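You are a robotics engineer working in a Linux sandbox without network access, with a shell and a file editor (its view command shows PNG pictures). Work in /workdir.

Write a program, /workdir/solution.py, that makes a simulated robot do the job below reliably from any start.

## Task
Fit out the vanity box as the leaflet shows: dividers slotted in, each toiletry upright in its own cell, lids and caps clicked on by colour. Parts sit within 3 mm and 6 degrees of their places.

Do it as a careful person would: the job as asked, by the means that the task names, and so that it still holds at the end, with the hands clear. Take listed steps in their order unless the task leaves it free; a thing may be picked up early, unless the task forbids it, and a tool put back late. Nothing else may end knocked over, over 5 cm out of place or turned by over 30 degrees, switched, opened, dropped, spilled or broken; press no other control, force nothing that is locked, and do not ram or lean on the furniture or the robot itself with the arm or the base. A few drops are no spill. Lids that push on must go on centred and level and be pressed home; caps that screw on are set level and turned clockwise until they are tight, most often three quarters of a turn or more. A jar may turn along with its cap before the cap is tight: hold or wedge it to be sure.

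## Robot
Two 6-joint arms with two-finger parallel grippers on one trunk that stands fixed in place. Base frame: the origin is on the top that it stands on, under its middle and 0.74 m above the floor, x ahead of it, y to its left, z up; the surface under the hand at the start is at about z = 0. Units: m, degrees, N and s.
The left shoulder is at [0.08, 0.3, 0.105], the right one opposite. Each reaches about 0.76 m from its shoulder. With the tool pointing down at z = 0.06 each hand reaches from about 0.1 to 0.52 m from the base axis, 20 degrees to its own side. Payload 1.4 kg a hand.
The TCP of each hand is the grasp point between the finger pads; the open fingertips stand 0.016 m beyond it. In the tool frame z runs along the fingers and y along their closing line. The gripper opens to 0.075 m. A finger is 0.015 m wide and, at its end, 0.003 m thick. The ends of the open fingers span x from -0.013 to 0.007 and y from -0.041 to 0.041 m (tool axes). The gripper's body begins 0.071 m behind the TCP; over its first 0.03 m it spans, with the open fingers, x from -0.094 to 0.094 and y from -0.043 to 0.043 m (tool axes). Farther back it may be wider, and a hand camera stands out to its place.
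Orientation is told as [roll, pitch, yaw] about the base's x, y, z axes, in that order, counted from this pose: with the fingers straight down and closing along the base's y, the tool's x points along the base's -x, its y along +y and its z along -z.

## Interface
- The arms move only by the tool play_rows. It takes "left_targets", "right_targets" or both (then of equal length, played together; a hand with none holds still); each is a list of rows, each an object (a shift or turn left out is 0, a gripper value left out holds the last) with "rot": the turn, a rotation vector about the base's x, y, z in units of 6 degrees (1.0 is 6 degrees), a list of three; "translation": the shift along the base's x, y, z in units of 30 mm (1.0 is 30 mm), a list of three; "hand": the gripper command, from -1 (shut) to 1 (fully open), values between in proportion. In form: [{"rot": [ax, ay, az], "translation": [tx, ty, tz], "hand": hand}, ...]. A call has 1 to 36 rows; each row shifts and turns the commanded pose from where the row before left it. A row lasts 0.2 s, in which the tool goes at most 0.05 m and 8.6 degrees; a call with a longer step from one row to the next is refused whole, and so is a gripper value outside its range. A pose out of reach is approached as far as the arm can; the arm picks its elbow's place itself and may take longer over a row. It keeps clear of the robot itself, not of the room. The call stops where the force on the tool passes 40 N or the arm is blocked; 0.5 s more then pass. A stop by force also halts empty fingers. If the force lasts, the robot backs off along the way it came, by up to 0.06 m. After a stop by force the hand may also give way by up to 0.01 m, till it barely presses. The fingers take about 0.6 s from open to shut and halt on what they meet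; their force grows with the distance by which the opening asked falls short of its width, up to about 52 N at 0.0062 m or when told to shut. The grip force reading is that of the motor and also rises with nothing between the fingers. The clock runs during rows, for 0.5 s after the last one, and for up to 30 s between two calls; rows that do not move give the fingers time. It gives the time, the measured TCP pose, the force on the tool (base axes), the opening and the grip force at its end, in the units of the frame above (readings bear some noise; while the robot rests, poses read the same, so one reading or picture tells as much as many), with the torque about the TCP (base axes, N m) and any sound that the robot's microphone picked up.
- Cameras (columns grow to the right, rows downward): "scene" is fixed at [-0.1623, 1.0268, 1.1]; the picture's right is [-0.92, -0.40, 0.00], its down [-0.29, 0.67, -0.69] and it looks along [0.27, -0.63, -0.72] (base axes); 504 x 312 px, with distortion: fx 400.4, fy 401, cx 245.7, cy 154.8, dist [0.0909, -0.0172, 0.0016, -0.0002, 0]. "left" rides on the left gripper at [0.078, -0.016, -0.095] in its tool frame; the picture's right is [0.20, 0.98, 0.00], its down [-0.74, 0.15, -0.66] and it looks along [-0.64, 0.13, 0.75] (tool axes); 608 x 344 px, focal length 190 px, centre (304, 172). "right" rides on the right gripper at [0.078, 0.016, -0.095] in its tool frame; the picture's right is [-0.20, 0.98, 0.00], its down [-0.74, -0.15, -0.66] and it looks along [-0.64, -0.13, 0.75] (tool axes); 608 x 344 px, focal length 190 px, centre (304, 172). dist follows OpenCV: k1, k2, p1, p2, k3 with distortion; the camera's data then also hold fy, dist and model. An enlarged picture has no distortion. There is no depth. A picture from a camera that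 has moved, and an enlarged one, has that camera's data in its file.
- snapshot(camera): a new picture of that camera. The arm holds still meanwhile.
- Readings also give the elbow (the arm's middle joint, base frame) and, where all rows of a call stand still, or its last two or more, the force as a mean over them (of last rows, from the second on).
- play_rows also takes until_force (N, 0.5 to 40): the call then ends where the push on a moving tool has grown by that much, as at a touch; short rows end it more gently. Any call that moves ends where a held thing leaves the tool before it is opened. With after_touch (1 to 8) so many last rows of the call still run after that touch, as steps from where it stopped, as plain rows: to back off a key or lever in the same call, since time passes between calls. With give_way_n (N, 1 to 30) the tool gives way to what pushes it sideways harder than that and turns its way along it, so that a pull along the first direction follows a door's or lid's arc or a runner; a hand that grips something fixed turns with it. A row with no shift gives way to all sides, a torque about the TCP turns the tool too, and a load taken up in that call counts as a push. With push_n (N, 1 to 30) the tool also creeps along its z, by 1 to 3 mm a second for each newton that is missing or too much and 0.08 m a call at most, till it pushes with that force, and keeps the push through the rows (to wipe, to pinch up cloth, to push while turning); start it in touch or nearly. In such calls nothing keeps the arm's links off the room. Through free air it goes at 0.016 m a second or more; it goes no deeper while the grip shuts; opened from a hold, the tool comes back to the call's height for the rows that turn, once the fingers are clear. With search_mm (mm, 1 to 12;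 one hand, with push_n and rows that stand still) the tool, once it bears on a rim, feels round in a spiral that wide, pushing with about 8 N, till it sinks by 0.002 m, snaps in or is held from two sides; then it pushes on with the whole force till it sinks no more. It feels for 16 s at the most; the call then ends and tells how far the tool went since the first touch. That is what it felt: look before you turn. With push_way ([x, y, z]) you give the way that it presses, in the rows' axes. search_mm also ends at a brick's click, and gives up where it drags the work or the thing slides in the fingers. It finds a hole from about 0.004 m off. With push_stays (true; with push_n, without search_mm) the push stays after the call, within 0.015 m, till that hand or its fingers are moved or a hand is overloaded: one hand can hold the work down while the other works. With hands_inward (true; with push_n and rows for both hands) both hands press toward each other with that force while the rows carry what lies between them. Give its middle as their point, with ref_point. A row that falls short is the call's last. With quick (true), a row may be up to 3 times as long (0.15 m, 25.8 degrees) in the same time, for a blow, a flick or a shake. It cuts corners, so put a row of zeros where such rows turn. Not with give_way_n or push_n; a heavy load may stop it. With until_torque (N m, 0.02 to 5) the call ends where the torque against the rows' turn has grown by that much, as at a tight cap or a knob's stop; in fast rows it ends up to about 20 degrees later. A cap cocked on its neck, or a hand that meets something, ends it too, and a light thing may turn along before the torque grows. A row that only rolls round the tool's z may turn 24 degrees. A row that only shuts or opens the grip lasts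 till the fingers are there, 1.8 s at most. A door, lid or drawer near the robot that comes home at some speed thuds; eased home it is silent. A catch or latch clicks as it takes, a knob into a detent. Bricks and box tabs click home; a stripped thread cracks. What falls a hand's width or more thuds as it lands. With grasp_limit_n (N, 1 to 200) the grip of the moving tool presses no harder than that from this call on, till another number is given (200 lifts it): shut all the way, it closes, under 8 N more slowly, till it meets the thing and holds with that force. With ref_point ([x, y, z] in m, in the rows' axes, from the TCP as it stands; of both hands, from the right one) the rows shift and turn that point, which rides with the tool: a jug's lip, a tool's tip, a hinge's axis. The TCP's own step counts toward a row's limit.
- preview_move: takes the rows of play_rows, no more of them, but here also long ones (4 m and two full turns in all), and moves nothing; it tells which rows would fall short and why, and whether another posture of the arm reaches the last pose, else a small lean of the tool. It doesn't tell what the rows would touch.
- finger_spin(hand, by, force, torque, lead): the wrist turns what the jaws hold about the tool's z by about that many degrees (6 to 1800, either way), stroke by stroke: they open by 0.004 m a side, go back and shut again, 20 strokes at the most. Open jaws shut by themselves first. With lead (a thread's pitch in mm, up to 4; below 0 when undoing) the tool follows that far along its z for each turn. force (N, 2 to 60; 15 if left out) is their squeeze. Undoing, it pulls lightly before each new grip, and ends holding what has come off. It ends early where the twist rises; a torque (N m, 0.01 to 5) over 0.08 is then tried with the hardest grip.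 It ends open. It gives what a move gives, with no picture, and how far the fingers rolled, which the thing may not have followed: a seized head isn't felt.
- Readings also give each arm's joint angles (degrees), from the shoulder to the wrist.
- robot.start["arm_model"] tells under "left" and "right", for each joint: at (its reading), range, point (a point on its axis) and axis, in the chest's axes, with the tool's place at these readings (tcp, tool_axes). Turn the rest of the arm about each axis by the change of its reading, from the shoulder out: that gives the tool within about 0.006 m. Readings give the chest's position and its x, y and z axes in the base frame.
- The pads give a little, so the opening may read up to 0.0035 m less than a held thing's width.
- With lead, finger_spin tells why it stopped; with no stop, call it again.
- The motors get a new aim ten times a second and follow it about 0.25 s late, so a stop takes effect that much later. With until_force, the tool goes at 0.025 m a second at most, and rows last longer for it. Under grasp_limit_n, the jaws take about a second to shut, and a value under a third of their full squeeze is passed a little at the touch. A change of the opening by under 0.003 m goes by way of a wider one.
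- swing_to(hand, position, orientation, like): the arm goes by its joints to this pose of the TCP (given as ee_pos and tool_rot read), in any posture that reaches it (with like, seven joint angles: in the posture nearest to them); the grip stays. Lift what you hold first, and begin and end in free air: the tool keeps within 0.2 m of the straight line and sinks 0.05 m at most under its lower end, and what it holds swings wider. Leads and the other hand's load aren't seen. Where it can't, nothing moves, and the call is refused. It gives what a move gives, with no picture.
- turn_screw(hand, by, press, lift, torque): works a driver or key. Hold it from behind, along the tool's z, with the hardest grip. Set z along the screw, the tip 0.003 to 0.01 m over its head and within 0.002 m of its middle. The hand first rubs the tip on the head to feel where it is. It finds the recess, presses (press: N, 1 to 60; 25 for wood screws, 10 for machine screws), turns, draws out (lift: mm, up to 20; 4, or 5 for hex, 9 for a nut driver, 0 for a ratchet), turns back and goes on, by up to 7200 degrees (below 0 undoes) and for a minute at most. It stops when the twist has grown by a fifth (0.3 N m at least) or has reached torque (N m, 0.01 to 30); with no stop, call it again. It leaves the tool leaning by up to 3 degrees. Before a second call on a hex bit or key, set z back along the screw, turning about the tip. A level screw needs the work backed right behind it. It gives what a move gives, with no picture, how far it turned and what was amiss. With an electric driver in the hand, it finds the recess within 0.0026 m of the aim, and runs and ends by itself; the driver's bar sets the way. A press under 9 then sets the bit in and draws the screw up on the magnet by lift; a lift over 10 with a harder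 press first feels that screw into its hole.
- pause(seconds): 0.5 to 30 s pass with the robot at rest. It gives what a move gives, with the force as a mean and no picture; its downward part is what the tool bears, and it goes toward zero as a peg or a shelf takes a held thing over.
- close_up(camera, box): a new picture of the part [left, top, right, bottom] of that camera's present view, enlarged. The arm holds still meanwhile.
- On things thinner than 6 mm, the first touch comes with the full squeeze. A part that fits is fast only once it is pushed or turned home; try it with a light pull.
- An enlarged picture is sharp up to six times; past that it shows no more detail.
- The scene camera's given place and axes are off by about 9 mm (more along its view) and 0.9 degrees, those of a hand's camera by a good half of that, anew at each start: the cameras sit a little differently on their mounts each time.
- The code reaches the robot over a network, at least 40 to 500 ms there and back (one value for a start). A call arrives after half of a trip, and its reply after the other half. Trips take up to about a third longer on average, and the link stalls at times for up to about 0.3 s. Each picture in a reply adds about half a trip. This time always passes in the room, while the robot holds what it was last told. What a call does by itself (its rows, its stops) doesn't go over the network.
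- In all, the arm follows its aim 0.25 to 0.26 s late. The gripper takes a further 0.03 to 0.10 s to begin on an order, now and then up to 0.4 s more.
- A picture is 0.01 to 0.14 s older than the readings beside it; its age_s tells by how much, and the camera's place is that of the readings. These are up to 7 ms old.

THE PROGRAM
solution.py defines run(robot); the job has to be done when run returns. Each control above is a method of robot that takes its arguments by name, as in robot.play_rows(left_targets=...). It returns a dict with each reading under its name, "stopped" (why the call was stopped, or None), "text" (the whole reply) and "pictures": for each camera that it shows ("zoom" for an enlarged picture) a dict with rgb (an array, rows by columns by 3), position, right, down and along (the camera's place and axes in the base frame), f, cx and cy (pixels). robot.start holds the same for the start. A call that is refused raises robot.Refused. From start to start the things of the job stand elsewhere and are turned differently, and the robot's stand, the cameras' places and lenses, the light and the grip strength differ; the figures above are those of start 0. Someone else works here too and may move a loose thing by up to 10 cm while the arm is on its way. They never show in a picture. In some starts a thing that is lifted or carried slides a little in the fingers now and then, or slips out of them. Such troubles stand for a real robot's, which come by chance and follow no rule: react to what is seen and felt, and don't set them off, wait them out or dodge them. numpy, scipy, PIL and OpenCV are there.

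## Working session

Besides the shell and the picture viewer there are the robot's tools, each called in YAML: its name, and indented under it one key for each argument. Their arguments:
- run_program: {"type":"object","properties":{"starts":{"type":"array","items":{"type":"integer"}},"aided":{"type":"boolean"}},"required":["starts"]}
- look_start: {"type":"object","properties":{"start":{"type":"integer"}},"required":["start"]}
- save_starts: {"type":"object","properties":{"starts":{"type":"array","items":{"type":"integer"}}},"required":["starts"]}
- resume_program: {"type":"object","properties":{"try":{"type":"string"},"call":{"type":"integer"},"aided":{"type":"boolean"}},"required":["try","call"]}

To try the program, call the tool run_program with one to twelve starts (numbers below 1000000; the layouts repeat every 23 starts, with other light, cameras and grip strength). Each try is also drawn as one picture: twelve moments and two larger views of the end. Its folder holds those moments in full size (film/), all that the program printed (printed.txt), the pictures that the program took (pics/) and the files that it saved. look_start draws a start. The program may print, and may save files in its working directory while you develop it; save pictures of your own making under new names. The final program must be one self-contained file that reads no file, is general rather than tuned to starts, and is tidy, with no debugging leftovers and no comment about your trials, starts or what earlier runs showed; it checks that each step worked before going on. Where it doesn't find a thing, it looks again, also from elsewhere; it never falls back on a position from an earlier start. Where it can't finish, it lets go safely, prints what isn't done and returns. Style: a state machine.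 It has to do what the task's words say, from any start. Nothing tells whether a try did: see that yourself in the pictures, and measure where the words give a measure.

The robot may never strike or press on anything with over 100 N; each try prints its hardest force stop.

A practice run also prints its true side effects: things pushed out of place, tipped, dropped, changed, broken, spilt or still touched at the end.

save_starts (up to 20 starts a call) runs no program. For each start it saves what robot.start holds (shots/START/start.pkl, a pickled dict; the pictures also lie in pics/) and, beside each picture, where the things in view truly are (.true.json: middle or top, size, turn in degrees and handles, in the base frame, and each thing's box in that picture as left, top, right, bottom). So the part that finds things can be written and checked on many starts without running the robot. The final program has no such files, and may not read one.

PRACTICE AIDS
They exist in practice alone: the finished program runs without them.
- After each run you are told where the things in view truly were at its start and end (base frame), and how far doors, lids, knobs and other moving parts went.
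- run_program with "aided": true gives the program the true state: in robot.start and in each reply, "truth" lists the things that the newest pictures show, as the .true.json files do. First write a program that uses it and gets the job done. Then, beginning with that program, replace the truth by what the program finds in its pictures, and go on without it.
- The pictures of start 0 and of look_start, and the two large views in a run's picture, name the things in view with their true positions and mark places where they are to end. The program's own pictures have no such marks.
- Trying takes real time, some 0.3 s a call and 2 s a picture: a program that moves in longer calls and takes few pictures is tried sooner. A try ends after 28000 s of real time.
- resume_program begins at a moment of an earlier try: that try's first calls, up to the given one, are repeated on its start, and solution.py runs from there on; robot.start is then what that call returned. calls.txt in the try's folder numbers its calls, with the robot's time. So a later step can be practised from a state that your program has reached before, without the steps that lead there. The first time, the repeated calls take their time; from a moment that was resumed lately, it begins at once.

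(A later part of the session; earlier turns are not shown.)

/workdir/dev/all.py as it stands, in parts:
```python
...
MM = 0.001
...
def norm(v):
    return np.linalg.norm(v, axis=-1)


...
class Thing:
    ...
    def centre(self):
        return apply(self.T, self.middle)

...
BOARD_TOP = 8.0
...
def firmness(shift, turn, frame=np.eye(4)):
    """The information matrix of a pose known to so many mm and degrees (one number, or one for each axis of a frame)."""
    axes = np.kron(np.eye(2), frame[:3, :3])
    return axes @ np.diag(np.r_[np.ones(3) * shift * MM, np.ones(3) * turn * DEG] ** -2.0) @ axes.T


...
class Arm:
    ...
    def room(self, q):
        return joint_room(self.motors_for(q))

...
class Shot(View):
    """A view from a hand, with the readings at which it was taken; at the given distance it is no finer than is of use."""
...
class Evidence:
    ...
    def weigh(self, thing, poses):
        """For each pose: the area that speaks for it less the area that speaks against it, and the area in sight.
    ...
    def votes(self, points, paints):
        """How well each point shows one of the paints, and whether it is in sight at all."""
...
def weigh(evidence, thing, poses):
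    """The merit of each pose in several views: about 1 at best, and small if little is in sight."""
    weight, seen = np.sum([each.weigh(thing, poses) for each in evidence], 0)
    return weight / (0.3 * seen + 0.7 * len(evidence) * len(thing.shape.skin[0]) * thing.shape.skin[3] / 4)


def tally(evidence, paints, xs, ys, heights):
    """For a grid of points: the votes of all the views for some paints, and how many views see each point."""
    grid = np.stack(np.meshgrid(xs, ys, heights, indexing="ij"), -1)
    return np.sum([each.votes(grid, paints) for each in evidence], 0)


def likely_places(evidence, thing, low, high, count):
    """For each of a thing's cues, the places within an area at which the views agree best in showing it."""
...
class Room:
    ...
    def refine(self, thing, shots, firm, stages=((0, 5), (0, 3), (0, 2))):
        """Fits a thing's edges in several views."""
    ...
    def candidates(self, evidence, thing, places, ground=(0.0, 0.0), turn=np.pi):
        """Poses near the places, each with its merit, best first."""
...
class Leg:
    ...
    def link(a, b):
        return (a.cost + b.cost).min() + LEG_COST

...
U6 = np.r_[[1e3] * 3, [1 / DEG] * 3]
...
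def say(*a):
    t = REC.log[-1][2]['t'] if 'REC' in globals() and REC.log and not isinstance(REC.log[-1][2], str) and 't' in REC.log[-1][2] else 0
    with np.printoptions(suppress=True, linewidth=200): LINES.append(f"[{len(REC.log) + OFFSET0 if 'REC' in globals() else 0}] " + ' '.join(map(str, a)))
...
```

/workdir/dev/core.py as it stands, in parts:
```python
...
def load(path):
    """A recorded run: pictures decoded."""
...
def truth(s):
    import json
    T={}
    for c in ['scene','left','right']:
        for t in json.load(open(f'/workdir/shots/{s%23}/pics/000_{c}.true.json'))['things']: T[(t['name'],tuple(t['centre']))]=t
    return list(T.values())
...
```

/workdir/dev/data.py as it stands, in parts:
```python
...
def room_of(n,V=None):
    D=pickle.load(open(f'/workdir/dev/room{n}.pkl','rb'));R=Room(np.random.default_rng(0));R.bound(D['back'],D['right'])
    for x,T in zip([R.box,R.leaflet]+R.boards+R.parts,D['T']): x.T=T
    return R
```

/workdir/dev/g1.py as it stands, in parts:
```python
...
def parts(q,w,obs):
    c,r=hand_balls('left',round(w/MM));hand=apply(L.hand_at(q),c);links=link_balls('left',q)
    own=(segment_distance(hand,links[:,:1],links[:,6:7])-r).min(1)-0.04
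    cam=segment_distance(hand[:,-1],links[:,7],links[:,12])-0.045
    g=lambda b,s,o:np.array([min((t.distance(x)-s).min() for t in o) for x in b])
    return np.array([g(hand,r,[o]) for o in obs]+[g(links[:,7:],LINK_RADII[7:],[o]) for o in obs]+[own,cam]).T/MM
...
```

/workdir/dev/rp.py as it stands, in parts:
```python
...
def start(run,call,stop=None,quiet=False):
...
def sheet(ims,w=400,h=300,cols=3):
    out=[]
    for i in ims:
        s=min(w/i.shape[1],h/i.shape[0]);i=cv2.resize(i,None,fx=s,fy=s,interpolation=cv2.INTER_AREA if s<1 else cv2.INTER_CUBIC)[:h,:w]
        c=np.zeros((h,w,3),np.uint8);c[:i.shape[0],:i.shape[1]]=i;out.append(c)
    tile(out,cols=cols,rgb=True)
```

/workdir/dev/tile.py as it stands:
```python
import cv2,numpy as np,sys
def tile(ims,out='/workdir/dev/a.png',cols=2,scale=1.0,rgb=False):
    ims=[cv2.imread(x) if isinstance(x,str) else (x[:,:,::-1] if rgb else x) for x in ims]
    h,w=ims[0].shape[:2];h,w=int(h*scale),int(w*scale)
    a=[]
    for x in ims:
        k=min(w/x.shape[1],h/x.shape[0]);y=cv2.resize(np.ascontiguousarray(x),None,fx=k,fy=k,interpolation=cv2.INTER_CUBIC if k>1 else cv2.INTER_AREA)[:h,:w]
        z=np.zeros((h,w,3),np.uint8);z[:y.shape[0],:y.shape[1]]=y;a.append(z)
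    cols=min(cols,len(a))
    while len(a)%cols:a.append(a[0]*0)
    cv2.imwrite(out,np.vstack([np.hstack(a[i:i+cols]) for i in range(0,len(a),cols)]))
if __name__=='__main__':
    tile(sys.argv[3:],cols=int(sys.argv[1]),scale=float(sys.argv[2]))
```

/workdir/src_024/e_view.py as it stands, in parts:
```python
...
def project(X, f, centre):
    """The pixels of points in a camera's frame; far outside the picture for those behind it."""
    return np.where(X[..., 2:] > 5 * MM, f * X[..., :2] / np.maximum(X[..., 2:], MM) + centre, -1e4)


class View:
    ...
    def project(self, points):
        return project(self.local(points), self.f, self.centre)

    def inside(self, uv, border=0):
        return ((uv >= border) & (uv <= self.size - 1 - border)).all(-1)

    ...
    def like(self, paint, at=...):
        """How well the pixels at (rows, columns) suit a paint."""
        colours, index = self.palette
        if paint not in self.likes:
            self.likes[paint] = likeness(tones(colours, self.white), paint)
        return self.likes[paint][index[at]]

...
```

```bash
cd /workdir/dev && cat > z1.py <<'E'
import re,glob,numpy as np
np.set_printoptions(suppress=True,linewidth=170,precision=2)
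R=[]
for f in sorted(glob.glob('../runs/024_*/say.txt')):
    cur=None
    for l in open(f):
        v=lambda:np.array(re.findall(r'\[([-\d. e]+)\]',l)[-1].split(),float)
        m=re.match(r'\[(\d+)\] ([a-z ]+) (left|right) .*lean (-?\d+)',l)
        if m: cur=[f[-10:-8],m[1],m[2],m[3],m[4]]
        elif 'off plan' in l: off=v()
        elif 'grasp miss' in l: miss=v()
        elif '] width' in l: w=float(l.split()[-1])
        elif '] held' in l and cur: R.append((cur,off,miss,w,v()));cur=None
for c,off,miss,w,h in R:
    if 'lid' in c[2] or 'cap' in c[2] and abs(h[2])>1.5 or abs(h[2])>3: print(*c,'| off',off[2],'miss',miss[2],'w',w,'held',h)
E
python3 z1.py; cat ../src/j_calibration.py; sed -n '/^class Fit/,$p' ../src/e_view.py
```

```text
46 869 cold cream lid left 0 | off 1.0 miss -0.3 w -1.5 held [-0.1 -0.1  0.4  0.5  0.2 -0. ]
46 924 face clay lid left 25 | off 1.8 miss -1.3 w -1.4 held [ 0.9 -0.   0.2  0.3  0.2  0. ]
47 442 hair oil cap right 0 | off 0.8 miss 0.6 w -0.7 held [ 1.5  0.1 -1.7 -0.5  0.3  0. ]
47 623 henna carton right 8 | off 0.1 miss -1.6 w -1.0 held [ 3.5 -0.   5.2 -0.3  1.7 -0.4]
47 787 cold cream lid left 8 | off 0.4 miss 2.3 w -1.4 held [-0.6 -0.5 -0.5  2.4 -0.  -0.4]
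47 915 face clay lid right 0 | off 3.7 miss -0.0 w -1.1 held [-0.9 -0.1 -0.2  0.   0.3  0.1]
48 891 cold cream lid left 0 | off 0.5 miss 0.0 w -1.1 held [-0.4 -0.  -0.9  1.2 -0.3 -0. ]
48 943 balm lid left -8 | off 1.9 miss -0.9 w -1.3 held [-0.1  0.2 -0.1  0.1  0.1 -0. ]
48 1000 face clay lid right 0 | off 2.6 miss 0.4 w -1.8 held [-1.1  0.1 -0.7  0.4 -0.2  0.1]
49 457 hair oil cap right 0 | off 0.7 miss 1.0 w -0.9 held [ 1.5 -0.1 -1.6 -0.2  0.3 -0. ]
49 528 rose water cap right 90 | off 4.0 miss 0.9 w -0.8 held [ 0.2 -0.4 -1.9  0.   6.3 -0.2]
49 830 cold cream lid right 0 | off 1.8 miss 0.8 w -1.2 held [ 0.5 -0.  -0.3  0.1  0.7  0. ]
49 881 balm lid right -8 | off 3.0 miss -0.2 w -1.2 held [ 0.4 -0.1 -0.5  0.   0.4 -0. ]
50 370 talc tin left 35 | off 0.6 miss -0.2 w -1.3 held [ 1.3 -0.2  4.   0.2  0.6 -0.1]
50 416 hair oil cap left 25 | off -1.8 miss 0.5 w -0.9 held [ 0.9  0.  -1.6 -0.4  0.4  0.1]
50 828 cold cream lid left 0 | off 0.6 miss 0.6 w -1.3 held [-0.1 -0.  -1.2 -0.1 -0.1 -0. ]
50 880 balm lid left -16 | off 0.4 miss -1.3 w -1.5 held [-0.1 -0.1  1.1  0.3  0.6  0.1]
50 929 face clay lid right -8 | off 2.1 miss 0.3 w -1.3 held [-0.9 -0.1 -0.4 -0.1  0.3 -0.1]
51 438 hair oil cap right 0 | off 0.1 miss 0.8 w -1.0 held [ 2.2  0.1 -2.3 -0.3  0.2  0.1]
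51 849 cold cream lid right 0 | off 8.9 miss 0.2 w -1.6 held [-1.   0.1 -0.6 -0.3  0.1 -0. ]
51 894 balm lid right 0 | off 0.9 miss -0.3 w -1.1 held [-0.6  0.1 -0.8 -0.2  0.2  0.1]
51 942 face clay lid right -16 | off 4.0 miss -0.8 w -1.2 held [-0.7  0.2 -0.3 -1.3  0.3 -0.3]
52 842 cold cream lid right 0 | off 2.4 miss -2.3 w -1.2 held [-0.8  0.3 -0.2 -1.1  0.1 -0. ]
52 913 balm lid right -25 | off 2.4 miss 2.1 w -1.4 held [-1.   0.3 -0.7 -0.3 -0.  -0.3]
52 960 face clay lid right -8 | off 1.8 miss -0.3 w -1.4 held [ 0.3  0.2 -0.9  0.3  1.   0. ]
53 498 hair oil cap right 16 | off 1.3 miss 1.1 w -0.8 held [ 0.4 -0.3 -1.7  0.6  0.6 -0. ]
53 550 rose water cap right -16 | off 1.1 miss 0.7 w -0.9 held [ 1.   0.  -1.9 -0.5 -0.  -0.1]
53 910 cold cream lid left -16 | off 5.3 miss -0.9 w -1.2 held [ 0.5 -0.1 -0.1  0.6  0.6  0.1]
# ---------------------------------------------------------------- calibration

def table_colour(views):
    """The colour that the table has in a camera: the commonest near-grey where the table should be."""
    pixels = []
    for view in views:
        grid = np.stack(np.meshgrid(*(np.arange(2, n, 4) for n in view.size)), -1).reshape(-1, 2)
        x, y, _ = view.on_level(grid, 0).T
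        pixels.append(view.rgb[grid[:, 1], grid[:, 0]][(x > -0.05) & (x < 0.5) & (np.abs(y) < 0.4)])
    pixels = np.float32(np.vstack(pixels))
    pixels = pixels[pixels.mean(1) > 0.6 * np.percentile(pixels.mean(1), 85)]
    chroma, grey = pixels / pixels.mean(1, keepdims=True), np.array([1.0, 1.06, 0.92])
    for within in (0.15, 0.08, 0.05, 0.03, 0.03):
        near = norm(chroma - grey) <= max(within, np.percentile(norm(chroma - grey), 3))
        grey = np.median(chroma[near], 0)
    return np.median(pixels[near], 0)


def root_of(information):
    return np.linalg.cholesky(information).T


class Calibration:
    """Finds the arms' errors and the box's place from how the cameras saw the box and the fingers."""

    def __init__(self, arms, room):
        self.arms, self.room, self.box = arms, room, room.box
        self.sightings, self.mounts = {arm: [] for arm in arms}, {arm: [] for arm in arms}

    def add_fingers(self, shot):
        arm = shot.arm
        own = View(shot.rgb, shot.f, shot.centre, arm.given_mount, shot.white)
        hand = hand_things(arm.side, np.eye(4), shot.stance[arm][1])
        fit = Fit([own], hand, {own: firmness(5, 0.5)}, hand[:2], ((1, 7), (1, 5), (0, 5), (0, 2.5)))
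        self.mounts[arm].append((min(fit.share.values()), twist_to(arm.given_mount, own.T), fit.gained + fit.prior))

    def box_poses(self, shot, rough):
        """Where the box may be for a view: where it is known to be, then where its colours put it."""
        if self.box.T is not None:
            yield self.box.T
        if rough:
            evidence = self.room.evidence([shot], self.box)
            places = likely_places(evidence, self.box, (0.12, -0.4), (0.55, 0.4), 2)
            for _, T, _ in self.room.candidates(evidence, self.box, places)[:1]:
                yield from (T @ flat_pose(0, 0, quarter * np.pi / 2) for quarter in (0, 1))

    def add_box(self, shot):
        """Fits a camera's pose to the box and, if that works, learns from it."""
        rough, camera, found = len(self.sightings[shot.arm]) < 5, shot.T, [(0.45, None)]
        for T in self.box_poses(shot, rough):
            if self.box.T is not None and np.cos(heading(T[:, 0]) - heading(self.box.T[:, 0])) < 0:
                T = T @ flat_pose(0, 0, np.pi)
            box = self.box.at(T)
            for stages in ((((2, 6), (1, 7), (1, 4)),) if rough else ()) + (((0, 5), (0, 2.5), (0, 2.5)),):
                fit = Fit([shot], [box] + self.room.stands, {shot: firmness(20, 4) if rough else firmness(6, 1.2)}, [box], stages)
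            if fit.length[box] > 200:
                found.append((fit.share[box], (T, shot.T, fit.doubt(shot))))
            shot.T = camera
            if T is self.box.T and fit.share[box] > 0.6:
                break
        best = max(found, key=lambda each: each[0])[1]
        shot.note = np.round(max(f[0] for f in found), 2)  # dev
        if best:
            T, camera, doubt = best
            turn = np.kron(np.eye(2), T[:3, :3])
            doubt = turn.T @ doubt @ turn + np.linalg.inv(firmness(0.8, 0.12))
            self.sightings[shot.arm].append((shot.stance[shot.arm][0], inv(T) @ camera, root_of(np.linalg.inv(doubt))))
            if self.box.T is None:
                self.box.T = T
            self.solve()

    def misfits(self, x):
        box, misfits = flat_pose(*x[:3]), []
        for arm, errors in zip(self.arms, x[3:].reshape(-1, len(USUAL_ERRORS))):
            misfits.append(0.5 * (errors - USUAL_ERRORS) / ERROR_SPREAD)
            if self.mounts[arm]:
                _, twists, informations = zip(*sorted(self.mounts[arm], key=lambda mount: -mount[0])[:5])
                misfits.append(root_of(np.mean(informations, 0)) @ (errors[MOUNT] - np.median(twists, 0)))
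            if self.sightings[arm]:
                motors, cameras, roots = map(np.array, zip(*self.sightings[arm]))
                off = twist_to(inv(box) @ arm.camera_for(motors, errors), cameras)
                misfits.append(0.5 * np.einsum("nij,nj->ni", roots, off).ravel())
        return np.concatenate(misfits)

    def solve(self):
        start = np.r_[self.box.T[:2, 3], heading(self.box.T[:, 0]), np.ravel([arm.errors for arm in self.arms])]
        scale = np.r_[0.01, 0.01, 0.02, np.tile(ERROR_SPREAD, len(self.arms))]
        x = least_squares(self.misfits, start, x_scale=scale, loss="soft_l1", max_nfev=25, ftol=1e-4).x
        self.box.T = flat_pose(*x[:3])
        for arm, errors in zip(self.arms, x[3:].reshape(-1, len(USUAL_ERRORS))):
            arm.errors = errors
class Fit:
    """Moves cameras and things until the things' edges lie on those in the pictures.

    free maps a view or a thing to the firmness of its present pose; marks are things that stay put.
    Each stage tells how often the pictures are halved and how many pixels away an edge is sought.
    For each thing, length then tells how many pixels of edge should show, and share how much of that does.
    """

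    def __init__(self, views, world, free, marks=(), stages=((1, 7), (0, 5), (0, 2.5))):
        self.views, self.world, self.movers = views, world, list(free)
        self.things = [m for m in self.movers if m not in views] + list(marks)
        self.guess = [m.T for m in self.movers]
        self.prior = block_diag(*free.values())
        self.gained, self.share, self.length = 0 * self.prior, {}, {}
        for halvings, reach in stages:
            self.step(halvings, reach)

    def slopes(self, view, focal, thing, points, across):
        """How the movers' twists shift the points across their edges, in pixels."""
        X = view.local(points)
        push = focal / X[:, 2:] * np.c_[across, -np.sum(across * X[:, :2], 1) / X[:, 2]] @ view.T[:3, :3].T
        J = np.zeros((len(points), len(self.prior)))
        for i, mover in enumerate(self.movers):
            if mover is view or mover is thing:
                J[:, 6 * i:6 * i + 6] = (1 if mover is thing else -1) * np.c_[push, np.cross(points - mover.T[:3, 3], push)]
        return J

    def step(self, halvings, reach):
        found = []
        self.share, self.length = dict.fromkeys(self.things, 0.0), dict.fromkeys(self.things, 0.0)
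        for view in self.views:
            coarse, world = view.coarser(halvings), view.hiders + self.world
            for i, thing in enumerate(self.things):
                points, uv, across, paints, length = expected_edges(coarse, thing, world)
                self.length[thing] += length
                if len(uv):
                    blur = np.hypot(0.5, 0.15 * MM * coarse.f / norm(points - view.eye))
                    worth = min(1, 40 / len(uv)) / blur ** 2
                    found.append((self.slopes(view, coarse.f, thing, points, across), np.full(len(uv), i), worth)
                                 + seen_edges(coarse, uv, across, paints, reach))
        if not found:
            return
        J, owner, worth, offset, merit = (np.concatenate(x) for x in zip(*found))
        strayed = np.concatenate([twist_to(guess, m.T) for guess, m in zip(self.guess, self.movers)])

        def improved(moves, widths):
            for width in widths:
                weight = merit * np.exp(-0.5 * ((offset - (moves @ J.T)[..., None]) / width) ** 2)
                total = weight.sum(2, keepdims=True) + 0.12
                weight *= worth[:, None] / total / max(1.0, width / 1.5) ** 2
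                gained = J.T @ (J * weight.sum(2)[..., None])
                gain = np.log(total[..., 0]) @ worth * width ** 2 - 0.5 * np.sum((moves + strayed) @ self.prior * (moves + strayed), 1)
                moves = np.linalg.solve(gained + self.prior, ((weight * offset).sum(2) @ J - self.prior @ strayed)[..., None])[..., 0]
            return moves[gain.argmax()], gained[gain.argmax()]

        narrow = max(0.6, reach / 6)
        move, self.gained = improved(np.zeros((1, len(self.prior))), np.geomspace(reach * 0.7, narrow, 9))
        if reach > 3:
            scatter = np.linalg.cholesky(np.linalg.inv(J.T @ J / len(J) * len(move) / (0.4 * reach) ** 2 + self.prior))
            starts = np.vstack([move, 0 * move, move + SCATTER[:, :len(move)] @ scatter.T])
            move, self.gained = improved(starts, narrow * np.array([1.8, 1.4, 1.2, 1, 1, 1]))
        for i, mover in enumerate(self.movers):
            mover.T = nudged(mover.T, move[6 * i:6 * i + 6])
        close = np.abs(offset - (J @ move)[:, None]) < 1.1
        matched = np.minimum((merit * close).max(1) / 0.3, 1)
        for i, thing in enumerate(self.things):
            if self.length[thing]:
                self.share[thing] = matched[owner == i].mean()

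    def doubt(self, mover):
        """The covariance of a mover's twist."""
        i = 6 * self.movers.index(mover)
        return np.linalg.inv(self.gained + self.prior)[i:i + 6, i:i + 6]
```

```bash
cd /workdir/dev && awk -F'[][]' '$2>=926' ../runs/024_start49/say.txt | grep -v drift | cut -c1-150 | head -12; cat > z1.py <<'E'
from rp import *
D=load('024_start49')
for c in sorted(D['states']):
    if c in(91,) or c>=926:
        S=pickle.loads(D['states'][c]);T=S['T'][-1];print(c,S['state'],None if T is None else (T[:3,3],T[:3,2]),S['back'],S['right'])
for n in range(46,54):
    D=load(f'024_start{n}');S=pickle.loads(D['states'][max(D['states'])]);tr=[t for t in truth(n) if t['name']=='vanity box'][0]
    print(n,(S['T'][0][:2,3]-tr['centre'][:2])/MM, [(a['errors'][12:18]*U6).round(1) for a in S['arms']])
E
python3 z1.py; cat p1.py data.py
```

```text
[926] inspect ['0.86/1651']
[926] check True [ 0.   1.2  0.8  0.1 -0.1 -0. ] TRUE [ 1.  -0.4 -1.8]
[926] == choose t=1318
[926] == approach t=1318
[926] == seek t=1318
[939] == choose t=1346
[939] == approach t=1346
[939] == seek t=1346
[949] == choose t=1365
[949] == approach t=1365
[949] == seek t=1365
[959] == choose t=1387
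91 approach (array([ 0.641, -0.235,  0.006]), array([0.279, 0.015, 0.96 ])) 0.68 -0.6374813438559167
926 seek (array([ 0.641, -0.235,  0.006]), array([0.279, 0.015, 0.96 ])) 0.68 -0.6374813438559167
939 seek (array([ 0.64 , -0.251,  0.022]), array([0.004, 0.988, 0.155])) 0.68 -0.6374813438559167
949 seek (array([ 0.64 , -0.232,  0.025]), array([ 0.533, -0.563, -0.632])) 0.68 -0.6374813438559167
959 seek (array([ 0.648, -0.235,  0.017]), array([-0.178, -0.075, -0.981])) 0.68 -0.6374813438559167
970 seek (array([ 0.643, -0.24 ,  0.023]), array([-0.165, -0.984, -0.073])) 0.68 -0.6374813438559167
980 seek (array([ 0.643, -0.235,  0.004]), array([ 0.171, -0.045,  0.984])) 0.68 -0.6374813438559167
989 seek (array([ 0.649, -0.234,  0.017]), array([-0.201, -0.07 , -0.977])) 0.68 -0.6374813438559167
999 seek (array([ 0.641, -0.235,  0.024]), array([ 0.247, -0.636, -0.731])) 0.68 -0.6374813438559167
1009 finish (array([ 0.649, -0.235,  0.022]), array([-0.513, -0.055, -0.856])) 0.68 -0.6374813438559167
1011 report (array([ 0.649, -0.235,  0.022]), array([-0.513, -0.055, -0.856])) 0.68 -0.6374813438559167
46 [-1.46   4.451] [array([-0.1,  1. , -0.7,  0.3, -0.8,  0. ]), array([ 0.1, -1. ,  4.1, -0.7, -0.4, -0. ])]
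47 [-1.077  1.606] [array([-0.5,  2.7,  2.1,  0.3, -0.7, -0. ]), array([ 0.5, -2.7,  0.8, -0.4, -1.2, -0. ])]
48 [ 7.872 -2.764] [array([-0.8, -0.1,  2. ,  0.1, -0.3, -0. ]), array([ 0.8,  0.1,  1.9, -0.4, -0.2, -0. ])]
49 [-6.673 -4.431] [array([-1.1,  2.3,  8.1,  0.3, -0.9, -0. ]), array([ 1.1, -2.3,  2.2, -0.6, -0.5, -0. ])]
50 [-1.417  0.032] [array([ 0.5,  0. , -0.3,  0.1, -0.7,  0. ]), array([-0.5, -0. ,  0.8, -0.3, -0.6,  0. ])]
51 [-13.404  -2.39 ] [array([-1.5,  0.7,  0.2,  0. , -0.1, -0. ]), array([ 1.5, -0.7, -2.9, -0.3, -0.6, -0. ])]
52 [-2.995  7.491] [array([ 0.6,  0.8,  2.2,  0.7, -0.7,  0. ]), array([-0.6, -0.8,  2.4, -0.2, -0.5,  0. ])]
53 [12.485  1.219] [array([-0.9,  4.3,  2.1,  0.2, -0.4, -0. ]), array([ 0.9, -4.3,  2.5, -1.1, -1.1, -0. ])]
from data import *
import time
for n in map(int,sys.argv[1:]):
    D=load(f'/workdir/runs/{"014" if n in (0,1,2,3,4,5,6,7,8,10,11) else "015"}_start{n}');link=Link(Replay(D));arms=link.arms
    for a,e in zip(arms,D['notes'][-1]['errors']): a.errors=e
    R=room_of(n);b,P,M=true_things(n,R.box.T);R.box.T=b.T;R.unsure=False;t=time.time()
    for p,q in zip(R.parts[4:],P[4:]):
        if q.T is not None:
            p.T=q.T;z=p.corners[:,2].min();p.T=shifted(p.T,EZ*((0.008 if z>0.004 else 0)-z))
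    out=[]
    for p in R.parts:
        nm=p.name.split();nm=nm[0][:4]+nm[-1][0];s=''
        if p.T is None: p.T=R.goal(p);continue
        try:
            for k in range(4):
                leg=plan_leg(p,R,arms);lean=-np.arctan2(-(leg.grip[:3,2]@(np.cross(leg.grip[:3,1],EZ))),-leg.grip[2,2])/DEG
                s+=f'{leg.arm.side[0].upper()}{lean:.0f}'+(f'({leg.note[0]:.0f})' if k==0 else '');p.T=leg.end
                if abs(p.T[2,2]+0.309)<.01: p.T=p.T@pose(R=rot(p.T[:3,:3].T@unit(np.cross(p.T[:3,2],EZ))*18*DEG));R.ground(p)
                if leg.final: break
            if k or leg.note[0]>9.5: out.append(nm+':'+s)
        except Trouble as e:
            out.append(nm+':FAIL'+s)
        p.T=R.goal(p)
    print(n,f'{time.time()-t:.0f}s',' '.join(out),flush=True)
from core import *
def survey(n):
    D=load(f'/workdir/runs/{"014" if n in (0,1,2,3,4,5,6,7,8,10,11) else "015"}_start{n}')
    link=Link(Replay(D));arms={a.side:a for a in link.arms};end=D['notes'][-1];V=[]
    for a,e,w in zip(arms.values(),end['errors'],end['white']): a.errors,a.white=e,w
    for k in D['notes'][:-1]:
        v=Shot(list(D['log'][k['call']][2]['pictures'].values())[0],arms[k['side']]);v.stance={arms[s]:x for s,x in k['stance'].items()};v.place();V.append(v)
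    return V,end['box'],arms
def true_things(n,box):
    """Truth in the calibrated frame."""
    from mock import truth_pose
    T=truth(n);P=leaflet_parts();b=Thing('vanity box',box_shape());b.T=truth_pose(next(t for t in T if t['name']=='vanity box'),b)
    flip=abs(wrap(heading(box[:,0])-heading(b.T[:,0])))>np.pi/2
    M=box@pose(R=rot(EZ*np.pi*flip))@inv(b.T);b.T=M@b.T
    for t in T:
        p=next((p for p in P if p.name==t['name'] and p.T is None),None)
        if p: p.T=M@truth_pose(t,p)
    return b,P,M
def room_of(n,V=None):
    D=pickle.load(open(f'/workdir/dev/room{n}.pkl','rb'));R=Room(np.random.default_rng(0));R.bound(D['back'],D['right'])
    for x,T in zip([R.box,R.leaflet]+R.boards+R.parts,D['T']): x.T=T
    return R
```

```bash
cd /workdir/dev && python3 - <<'E'
from rp import *
D=load('024_start49')
c=[i+1 for i,e in enumerate(D['log']) if e[0] in('snapshot','close_up') and i>926][:3]
ims=[cv2.imread(sorted(glob.glob('../runs/024_start49/film/*'))[11])[...,::-1]]+[np.uint8(255*(list(D['log'][k-1][2]['pictures'].values())[0]['rgb']/255)**.75) for k in c]
sheet(ims,540,320,2)
E
```

```text
(no output)
```

View /workdir/dev/a.png

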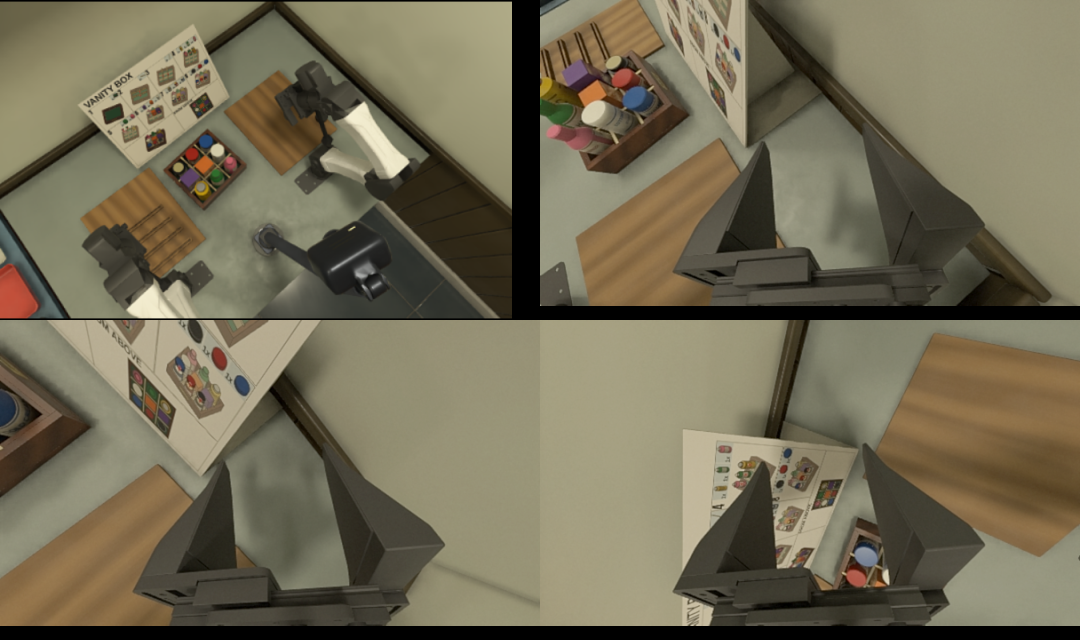

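```bash
cd /workdir/dev && cat > z6.py <<'E'
from rp import *
import core
# survey shots of run 024, re-found
def survey24(n,run='024'):
    D=load(f'{run}_start{n}');c=min(k for k,v in D['states'].items() if pickle.loads(v)['state'] in('approach','seek','read_print'))
    job,state=start(f'{run}_start{n}',c,quiet=True);link=job.rig.link;V=[];keep=dict(link.reading)
    for i,(name,k,r,_) in enumerate(D['log'][:c]):
        if isinstance(r,str) or name=='preview_move': continue
        link.reading.update(r)
        if name=='snapshot': V.append(Shot(r['pictures'][k['camera']],job.arms[k['camera']=='right']))
    link.reading.update(keep)
    return job,V
def cands(room,part,shots):
    evidence=room.evidence(shots,part);T0=part.T;out=[]
    found=room.candidates(evidence,part,likely_places(evidence,part,*room.table,4),(0.0,BOARD_TOP*MM));seen=[]
    for merit,part.T,best in found:
        if merit>0 and all(norm(part.centre-s)>0.02 for s in seen):
            seen.append(part.centre)
            fit=room.refine(part,[e.view for e in best[:5]],firmness((6,6,4),15));out.append((weigh(best,part,part.T[None])[0],fit.share[part],fit.length[part],part.centre))
    part.T=T0;return out
if __name__=='__main__':
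  for n in map(int,sys.argv[1:]):
    job,V=survey24(n)
    for p in job.room.parts[4:]:
        if p.kind=='cover' or p.paint in('black','white'): print(n,p.name,p.centre[:2],' | '.join(f'{m:.2f} {s:.2f} {l:.0f} {c[:2]}' for m,s,l,c in cands(job.room,p,V)[:3]),flush=True)
E
(python3 z6.py 49 46 47 48 > o1.txt 2>&1 &) ; python3 z6.py 50 51 52 53 > o2.txt 2>&1; sleep 5; cat o1.txt o2.txt | cut -c1-150; cat > z1.py <<'E'
from data import *
for n in range(23):
    R=room_of(n);print(n,' '.join(f'{p.name[:4]}{p.name.split()[-1][0]}{(p.centre[:2]/MM).round().astype(int)}' for p in R.parts[4:] if p.T is not None and (p.centre[0]<0.2 or p.centre[0]>0.56)),[p.name for p in R.parts if p.T is None])
E
python3 z1.py
```

```text
49 hair oil cap [ 0.238 -0.268] 0.51 0.46 575 [ 0.237 -0.267]
49 rose water cap [ 0.264 -0.467] 0.59 0.90 272 [ 0.264 -0.467]
49 cotton bud tub [ 0.382 -0.403] 0.54 0.92 628 [ 0.383 -0.401] | 0.36 0.47 650 [ 0.391 -0.434]
49 face clay pot [ 0.463 -0.33 ] 0.27 0.76 880 [ 0.463 -0.33 ] | 0.05 0.43 642 [ 0.471 -0.353]
49 cold cream lid [ 0.139 -0.215] 0.60 0.82 1090 [ 0.139 -0.215]
49 balm lid [ 0.152 -0.298] 0.90 0.88 962 [ 0.152 -0.298]
49 face clay lid [ 0.643 -0.235] 0.23 0.44 200 [ 0.642 -0.235] | 0.19 0.37 255 [ 0.625 -0.246] | 0.05 0.67 128 [ 0.522 -0.243]
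46 hair oil cap [ 0.253 -0.09 ] 0.39 0.46 558 [ 0.255 -0.09 ]
46 rose water cap [ 0.257 -0.267] 0.44 0.88 452 [ 0.257 -0.267]
46 cotton bud tub [ 0.304 -0.295] 0.52 0.90 988 [ 0.304 -0.296] | 0.16 0.34 1135 [ 0.303 -0.274]
46 face clay pot [ 0.35  -0.149] 0.15 0.65 1248 [ 0.35  -0.149] | 0.06 0.18 462 [ 0.121 -0.389] | 0.07 0.27 740 [ 0.095 -0.356]
46 cold cream lid [ 0.093 -0.009] 0.68 0.91 1215 [ 0.093 -0.009] | 0.55 0.45 1172 [ 0.097 -0.01 ]
46 balm lid [ 0.193 -0.127] 0.41 0.89 558 [ 0.193 -0.127]
46 face clay lid [ 0.172 -0.203] 0.36 0.59 900 [ 0.172 -0.204] | 0.19 0.30 535 [ 0.096 -0.401] | 0.14 0.24 470 [ 0.11  -0.402]
47 hair oil cap [ 0.221 -0.251] 0.55 0.39 700 [ 0.222 -0.249]
47 rose water cap [ 0.267 -0.414] 0.63 0.79 360 [ 0.267 -0.414]
47 cotton bud tub [ 0.436 -0.109] 0.23 0.82 1162 [ 0.436 -0.109] | 0.10 0.35 1165 [ 0.45  -0.124]
47 face clay pot [ 0.566 -0.355] 0.47 0.86 948 [ 0.566 -0.355]
47 cold cream lid [ 0.176 -0.164] 0.83 0.61 1495 [ 0.175 -0.164]
47 balm lid [ 0.143 -0.263] 0.87 0.92 855 [ 0.144 -0.265]
47 face clay lid [ 0.137 -0.414] 0.25 0.53 928 [ 0.135 -0.415] | 0.03 0.34 698 [0.08  0.233]
48 hair oil cap [ 0.287 -0.107] 0.53 0.48 552 [ 0.287 -0.107]
48 rose water cap [ 0.323 -0.231] 0.78 0.61 455 [ 0.322 -0.228]
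48 cotton bud tub [ 0.386 -0.143] 0.57 0.86 1258 [ 0.387 -0.143] | 0.27 0.39 1438 [ 0.405 -0.153]
48 face clay pot [ 0.456 -0.392] 0.49 0.85 1045 [ 0.456 -0.392]
48 cold cream lid [0.125 0.007] 0.39 0.94 1152 [0.125 0.007]
48 balm lid [ 0.042 -0.113] 0.52 0.91 1120 [ 0.042 -0.113]
48 face clay lid [ 0.203 -0.281] 0.56 0.65 970 [ 0.203 -0.281]
50 hair oil cap [ 0.296 -0.193] 0.49 0.58 480 [ 0.295 -0.193]
50 rose water cap [ 0.302 -0.313] 0.72 0.92 360 [ 0.303 -0.315]
50 cotton bud tub [ 0.305 -0.098] 0.48 0.84 1710 [ 0.305 -0.098] | 0.25 0.36 1442 [ 0.319 -0.121]
50 face clay pot [ 0.373 -0.18 ] 0.17 0.62 1720 [ 0.373 -0.18 ] | 0.00 0.00 0 [0.674 0.365]
50 cold cream lid [ 0.12  -0.144] 0.81 0.92 898 [ 0.12  -0.144] | 0.25 0.42 1008 [ 0.132 -0.134]
50 balm lid [ 0.234 -0.186] 0.95 0.91 660 [ 0.234 -0.187]
50 face clay lid [ 0.177 -0.352] 0.84 0.95 850 [ 0.177 -0.352] | 0.65 0.68 750 [ 0.178 -0.352] | 0.05 0.59 272 [0.315 0.259]
51 hair oil cap [ 0.24  -0.318] 0.32 0.45 615 [ 0.241 -0.316]
51 rose water cap [ 0.238 -0.465] 0.50 0.90 360 [ 0.238 -0.463]
51 cotton bud tub [ 0.507 -0.316] 0.40 0.90 998 [ 0.509 -0.316] | 0.29 0.43 1108 [ 0.493 -0.302]
51 face clay pot [ 0.294 -0.479] 0.33 0.80 638 [ 0.294 -0.479]
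51 cold cream lid [ 0.151 -0.189] 0.84 0.82 1100 [ 0.151 -0.189]
51 balm lid [ 0.184 -0.335] 0.60 0.89 615 [ 0.184 -0.335]
51 face clay lid [ 0.094 -0.429] 0.34 0.55 755 [ 0.091 -0.431]
52 hair oil cap [ 0.32  -0.327] 0.58 0.56 332 [ 0.319 -0.325]
52 rose water cap [ 0.263 -0.464] 0.60 0.66 345 [ 0.262 -0.463]
52 cotton bud tub [ 0.372 -0.489] 0.63 0.86 1165 [ 0.372 -0.489] | 0.44 0.36 922 [ 0.385 -0.509]
52 face clay pot [ 0.104 -0.506] 0.50 0.77 1540 [ 0.104 -0.506]
52 cold cream lid [ 0.17  -0.246] 0.69 0.81 1122 [ 0.171 -0.246]
52 balm lid [ 0.147 -0.362] 0.74 0.96 820 [ 0.147 -0.363]
52 face clay lid [ 0.264 -0.596] 0.68 0.97 702 [ 0.264 -0.596] | 0.14 0.33 698 [0.069 0.231] | 0.03 0.31 362 [ 0.058 -0.347]
53 hair oil cap [ 0.276 -0.233] 0.33 0.54 528 [ 0.275 -0.23 ]
53 rose water cap [ 0.297 -0.283] 0.51 0.76 390 [ 0.297 -0.283]
53 cotton bud tub [ 0.578 -0.273] 0.34 0.89 898 [ 0.578 -0.273] | 0.12 0.44 1000 [ 0.56  -0.278]
53 face clay pot [ 0.314 -0.382] 0.44 0.77 1048 [ 0.314 -0.382]
53 cold cream lid [ 0.211 -0.177] 0.59 0.81 718 [ 0.211 -0.177]
53 balm lid [ 0.024 -0.156] 0.63 0.84 975 [ 0.024 -0.156]
53 face clay lid [ 0.18 -0.29] 0.71 0.74 992 [ 0.179 -0.29 ] | 0.09 0.32 810 [ 0.097 -0.267] | 0.07 0.38 658 [ 0.104 -0.285]
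0 talct[594 505] balmp[  36 -163] coldl[94 -9] balml[ 194 -127] ['face clay lid']
1 roseb[122 495] talct[ 94 105] coldp[ 72 -65] balmp[  56 -464] facep[ 565 -359] coldl[ 176 -166] balml[ 144 -264] facel[ 136 -413] []
2 coldp[91 86] coldl[125   7] balml[  41 -114] []
3 coldp[135  -8] balmp[  28 -453] coldl[ 138 -215] balml[ 153 -300] facel[ 191 -443] []
4 talct[589 397] coldp[120  83] coldl[ 122 -145] facel[ 179 -351] []
5 coldl[ 151 -188] balml[ 184 -335] facel[  95 -427] []
6 hennc[ 564 -571] facep[ 104 -504] coldl[ 166 -249] balml[ 147 -363] []
7 cottt[ 582 -273] balml[  23 -154] facel[ 179 -291] []
8 roseb[108 415] talct[135  66] balmp[ 89 -19] coldl[  91 -154] balml[ 185 -247] []
9 hennc[ 573 -296] balml[  15 -134] facel[ 192 -437] []
10 hennc[ 649 -159] coldp[178 -87] facep[  96 -105] facel[ 161 -345] ['cold cream lid']
11 coldp[565 172] balmp[106  28] coldl[  95 -151] []
12 cottt[165  51] balmp[ 561 -381] coldl[112 -33] balml[ 194 -159] []
13 roseb[625 282] hennc[ 609 -313] balmp[104   4] facep[ 643 -425] coldl[161 -74] balml[ 152 -317] facel[ 176 -492] []
14 roseb[656 168] talct[ 165 -101] balmp[ 148 -273] balml[ 184 -474] facel[  59 -447] []
15 hairb[ 37 102] coldp[  19 -481] coldl[ 127 -422] facel[ 125 -582] []
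16 hairb[ 58 490] talct[573 471] cottt[90 38] coldp[ 128 -216] balmp[ 70 -77] balml[ 166 -117] ['henna carton', 'cold cream lid']
17 rosec[ 149 -335] facep[ 580 -224] coldl[191 -85] balml[ 118 -148] []
18 cottt[ 606 -227] facep[ 150 -240] ['cold cream lid']
19 talct[140 214] coldl[  50 -166] []
20 roseb[592 498] hairb[143 535] cottt[ 93 115] coldl[ 90 -38] balml[ 132 -105] facel[ 157 -272] []
21 hairb[680 277] cottt[ 569 -449] coldl[ 160 -203] balml[ 105 -474] facel[  99 -552] []
22 facep[  65 -569] coldl[ 149 -425] balml[  36 -457] facel[ 175 -742] []
```

```bash
cd /workdir/dev && cat > z7.py <<'E'
from z6 import *
job,V=survey24(49);room=job.room;p=room.parts[-1];P=np.array([0.19,-0.445,0.01]);ims=[]
ev=room.evidence(V,p)
for e in ev:
    v=e.view;uv=v.project(P[None]);vote,seen=e.votes(P[None],['black'])
    if v.inside(uv)[0]:
        u,w=uv[0].astype(int);print(v.arm.side,uv,vote,seen,v.rgb[w,u],v.white,v.like('black',(np.array([w]),np.array([u]))),e.usual[w,u])
        im=np.uint8(255*(v.rgb/255)**.7).copy();cv2.circle(im,(u,w),22,(255,0,255),1);ims.append(im[max(0,w-60):w+60,max(0,u-80):u+80])
sheet(ims,240,180,4)
E
python3 z7.py; cat ../src/b_paints.py; sed -n '1,/^def expected_edges/p' ../src/e_view.py
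```

```text
left [[271.026 192.552]] [0.444] [ True] [52 47 39] [116. 116.  93.] [1.] 0.08462209
left [[245.133 231.774]] [0.753] [ True] [52 48 39] [116. 116.  93.] [1.] 0.08447664
right [[124.758 305.532]] [0.933] [ True] [44 42 31] [122. 122.  98.] [1.] 0.0815721
left [[  2.676 164.558]] [0.182] [ True] [89 83 73] [116. 116.  93.] [0.057] 0.13945448
left [[565.487  59.923]] [0.] [False] [40 29 37] [116. 116.  93.] [0.061] 1.0
left [[379.999 264.243]] [0.] [False] [42 40 33] [116. 116.  93.] [1.] 0.6
left [[250.614 182.046]] [0.] [False] [48 35 45] [116. 116.  93.] [0.03] 1.0
right [[145.206 114.539]] [1.] [ True] [38 35 26] [122. 122.  98.] [1.] 0.00032931482
right [[399.562 160.605]] [0.02] [ True] [91 86 72] [122. 122.  98.] [0.023] 1.9705838e-05
# ---------------------------------------------------------------- colours

# Against the table's grey: hue (degrees), its spread, range of saturation, range of brightness.
PAINTS = {
    "any": None,
    "label": None,
    "table": (0, 180, (0.0, 0.008), (0.45, 1.2)),
    "skirting": (42, 15, (0.08, 0.5), (0.08, 0.42)),
    "board": (27, 4, (0.38, 0.6), (0.4, 1.3)),
    "wood": (19, 11, (0.2, 0.72), (0.08, 0.8)),
    "felt": (145, 12, (0.13, 0.35), (0.1, 0.8)),
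    "ply": (34, 5, (0.15, 0.38), (0.3, 1.8)),
    "white": (0, 35, (0.033, 0.11), (0.58, 2.2)),
    "paper": (-10, 20, (0.03, 0.07), (0.9, 2.0)),
    "snow": (0, 180, (0.0, 0.06), (1.45, 2.2)),
    "steel": (0, 180, (0.0, 0.11), (0.45, 2.2)),
    "black": (0, 180, (0.0, 0.14), (0.06, 0.45)),
    "pink": (-11, 7, (0.33, 0.6), (0.33, 1.3)),
    "green": (110, 17, (0.36, 0.75), (0.14, 0.9)),
    "yellow": (45, 4, (0.55, 1.0), (0.35, 1.3)),
    "orange": (23, 4, (0.7, 1.15), (0.33, 1.2)),
    "purple": (-80, 16, (0.22, 0.5), (0.25, 1.0)),
    "blue": (-137, 7, (0.35, 0.95), (0.2, 1.3)),
    "red": (2, 6, (0.55, 1.45), (0.18, 1.2)),
    "balm": (40, 3, (0.32, 0.45), (0.8, 1.6)),
    "clay": (43, 4, (0.17, 0.25), (0.7, 1.4)),
}
PAINT = {name: i for i, name in enumerate(PAINTS)}
PAINT_NAMES = list(PAINTS)


def tones(rgb, white):
    """Two chroma coordinates and the logarithm of brightness, against the table's colour."""
    c = rgb / white
    level = c.mean(-1) + 0.02
    return np.stack([(2 * c[..., 0] - c[..., 1] - c[..., 2]) / (3 * level),
                     (c[..., 1] - c[..., 2]) / (np.sqrt(3) * level), np.log(level)], -1)


def likeness(tone, paint, dulled=False):
    """How well tones suit a paint, from 0 to 1; where shade or gloss may have dulled it, too dark or too pale counts little."""
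    if PAINTS[paint] is None:
        return np.ones(tone.shape[:-1], np.float32)
    hue, spread, (pale, deep), (dark, bright) = PAINTS[paint]
    x, y, level = tone[..., 0], tone[..., 1], tone[..., 2]
    saturation = np.hypot(x, y)
    noise = 0.012 + 0.006 * np.exp(-level) + 0.1 * saturation
    off_hue = np.maximum(np.abs(wrap(np.arctan2(y, x) - hue * DEG)) - spread * DEG, 0) * saturation / noise
    off_saturation = (saturation - np.clip(saturation, pale, deep)) / noise
    off_level = (level - np.clip(level, np.log(dark), np.log(bright))) / 0.2
    if dulled:
        off_saturation = np.where(saturation > 0.2 * pale, np.maximum(off_saturation, -0.9), off_saturation)
        off_level = np.maximum(off_level, -0.9)
    miss = off_hue ** 2 + off_saturation ** 2 + off_level ** 2
    return (1 / (1 + miss * miss)).astype(np.float32)


# ---------------------------------------------------------------- pictures and the fitting of shapes to them

def project(X, f, centre):
    """The pixels of points in a camera's frame; far outside the picture for those behind it."""
    return np.where(X[..., 2:] > 5 * MM, f * X[..., :2] / np.maximum(X[..., 2:], MM) + centre, -1e4)


class View:
    """A picture with its camera's pose T (x right, y down, z along the sight).

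    riders are the things that move with the camera, in its frame; robot is the rest of the robot as it stood.
    """

    def __init__(self, rgb, f, centre, T, white):
        self.rgb, self.f, self.centre, self.T = rgb, f, np.asarray(centre, float), T
        self.size = np.array(rgb.shape[1::-1])
        self.soft = cv2.GaussianBlur(np.float32(rgb), (0, 0), 0.7)
        self.riders, self.robot = [], []
        self.balance(white)

    def balance(self, white):
        self.white, self.likes, self.half = np.asarray(white, np.float32), {}, None

    @property
    def hiders(self):
        return [thing.at(self.T @ thing.T) for thing in self.riders] + self.robot

    @property
    def eye(self):
        return self.T[:3, 3]

    def local(self, points):
        return (points - self.eye) @ self.T[:3, :3]

    def project(self, points):
        return project(self.local(points), self.f, self.centre)

    def inside(self, uv, border=0):
        return ((uv >= border) & (uv <= self.size - 1 - border)).all(-1)

    def rays(self, uv):
        xy = (np.asarray(uv, float) - self.centre) / self.f
        return unit(np.concatenate([xy, np.ones_like(xy[..., :1])], -1)) @ self.T[:3, :3].T

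    def on_level(self, uv, z):
        """Where the sight through pixels meets the height z."""
        rays = self.rays(uv)
        return self.eye + rays * (z - self.eye[2]) / np.minimum(rays[..., 2:], -0.02)

    @cached_property
    def palette(self):
        """The picture's colours, and for each pixel which of them it has."""
        shifts = np.array([16, 8, 0])
        codes, index = np.unique(np.rint(self.soft).astype(int) @ (1 << shifts), return_inverse=True)
        return np.float32(codes[:, None] >> shifts & 255), np.int32(index).reshape(self.soft.shape[:2])

    def like(self, paint, at=...):
        """How well the pixels at (rows, columns) suit a paint."""
        colours, index = self.palette
        if paint not in self.likes:
            self.likes[paint] = likeness(tones(colours, self.white), paint)
        return self.likes[paint][index[at]]

    def coarser(self, halvings):
        """The same view with fewer pixels."""
        if not halvings:
            return self
        if self.half is None:
            w, h = self.size // 2
            rgb = cv2.resize(np.float32(self.rgb[:2 * h, :2 * w]), (w, h), interpolation=cv2.INTER_AREA)
            self.half = View(rgb, self.f / 2, (self.centre - 0.5) / 2, self.T, self.white)
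        self.half.T = self.T
        return self.half.coarser(halvings - 1)


def sample(image, uv):
    uv = np.asarray(uv, np.float32)
    grid = uv.reshape(len(uv), -1, 2)
    out = cv2.remap(image, grid, None, cv2.INTER_LINEAR, borderMode=cv2.BORDER_REPLICATE)
    return out.reshape(uv.shape[:-1] + image.shape[2:])


def expected_edges(view, thing, world, most=260):
```

View /workdir/dev/a.png

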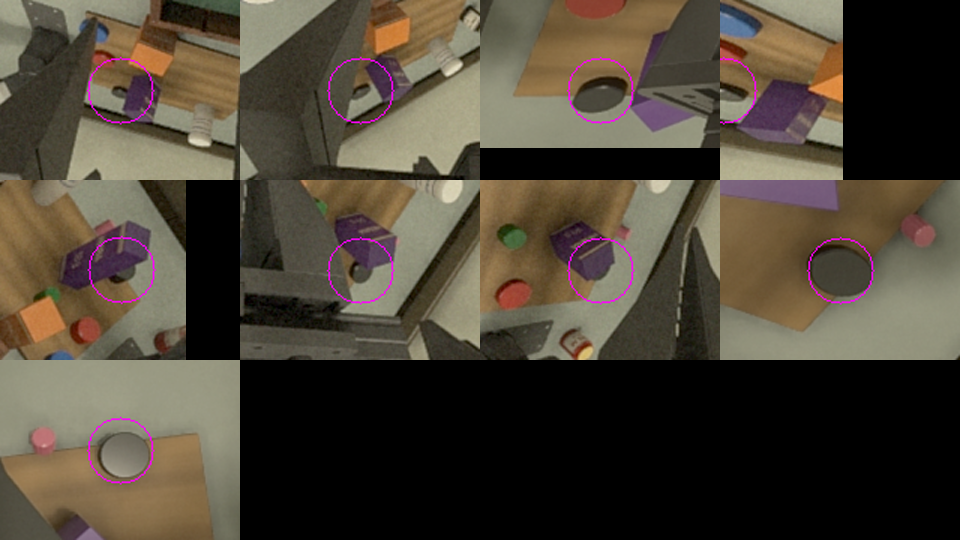

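```bash
cd /workdir/dev && cat > z7.py <<'E'
from z6 import *
import time
ims=[]
for n in (49,47):
  job,V=survey24(n);room=job.room;p=room.parts[-1]
  t=time.time();ev=room.evidence(V,p);print(len(V),time.time()-t)
  low,high=room.table;xs,ys=(np.arange(a,b,0.008) for a,b in zip(low,high))
  votes,seen=tally(ev,['black'],xs,ys,[0.012]);s=cv2.GaussianBlur((votes/(seen+1)).max(2)**2,(0,0),0.25*p.reach/0.008)
  ims+=[np.uint8(np.dstack([255*np.clip(np.sqrt(s),0,1)]*2+[255*np.clip(seen[...,0]/12,0,1)]))[::-1,::-1]]
  for pl in likely_places(ev,p,low,high,9):
    i,j=np.round((pl-low)/0.008).astype(int);t=time.time();f=room.candidates(ev,p,[pl],(0,0.008))
    print(pl,f'{s[i,j]:.2f} seen {seen[i,j,0]}',[round(float(x[0]),2) for x in f],f'{time.time()-t:.1f}s')
sheet(ims,600,380,2)
E
python3 z7.py
```

```text
24 1.702972650527954
[ 0.2   -0.445] 0.35 seen 8.0 [0.07, 0.05, 0.05, 0.01, -0.12] 0.5s
[ 0.648 -0.245] 0.26 seen 2.0 [0.25, 0.24, 0.22, 0.18, 0.17] 0.1s
[ 0.24  -0.133] 0.22 seen 7.0 [] 0.5s
[ 0.52  -0.245] 0.17 seen 1.0 [] 0.1s
[ 0.416 -0.045] 0.15 seen 2.0 [] 0.3s
[ 0.576 -0.245] 0.13 seen 1.0 [0.08, 0.06, 0.03, 0.02] 0.2s
[0.408 0.051] 0.12 seen 1.0 [-0.28] 0.2s
[ 0.12  -0.317] 0.11 seen 7.0 [0.01] 0.5s
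[0.216 0.019] 0.11 seen 3.0 [] 0.5s
24 1.7071986198425293
[ 0.128 -0.409] 0.37 seen 5.0 [0.33, 0.33, 0.32, 0.24, 0.08] 0.3s
[ 0.392 -0.041] 0.23 seen 3.0 [-0.21] 0.4s
[0.08  0.231] 0.11 seen 7.0 [0.04] 0.5s
[ 0.072 -0.489] 0.11 seen 2.0 [] 0.2s
[ 0.064 -0.257] 0.10 seen 8.0 [] 0.5s
[ 0.496 -0.329] 0.10 seen 2.0 [] 0.2s
[ 0.496 -0.185] 0.10 seen 1.0 [] 0.5s
[0.376 0.055] 0.10 seen 13.0 [-0.26] 0.5s
[ 0.192 -0.081] 0.09 seen 9.0 [] 0.5s
```

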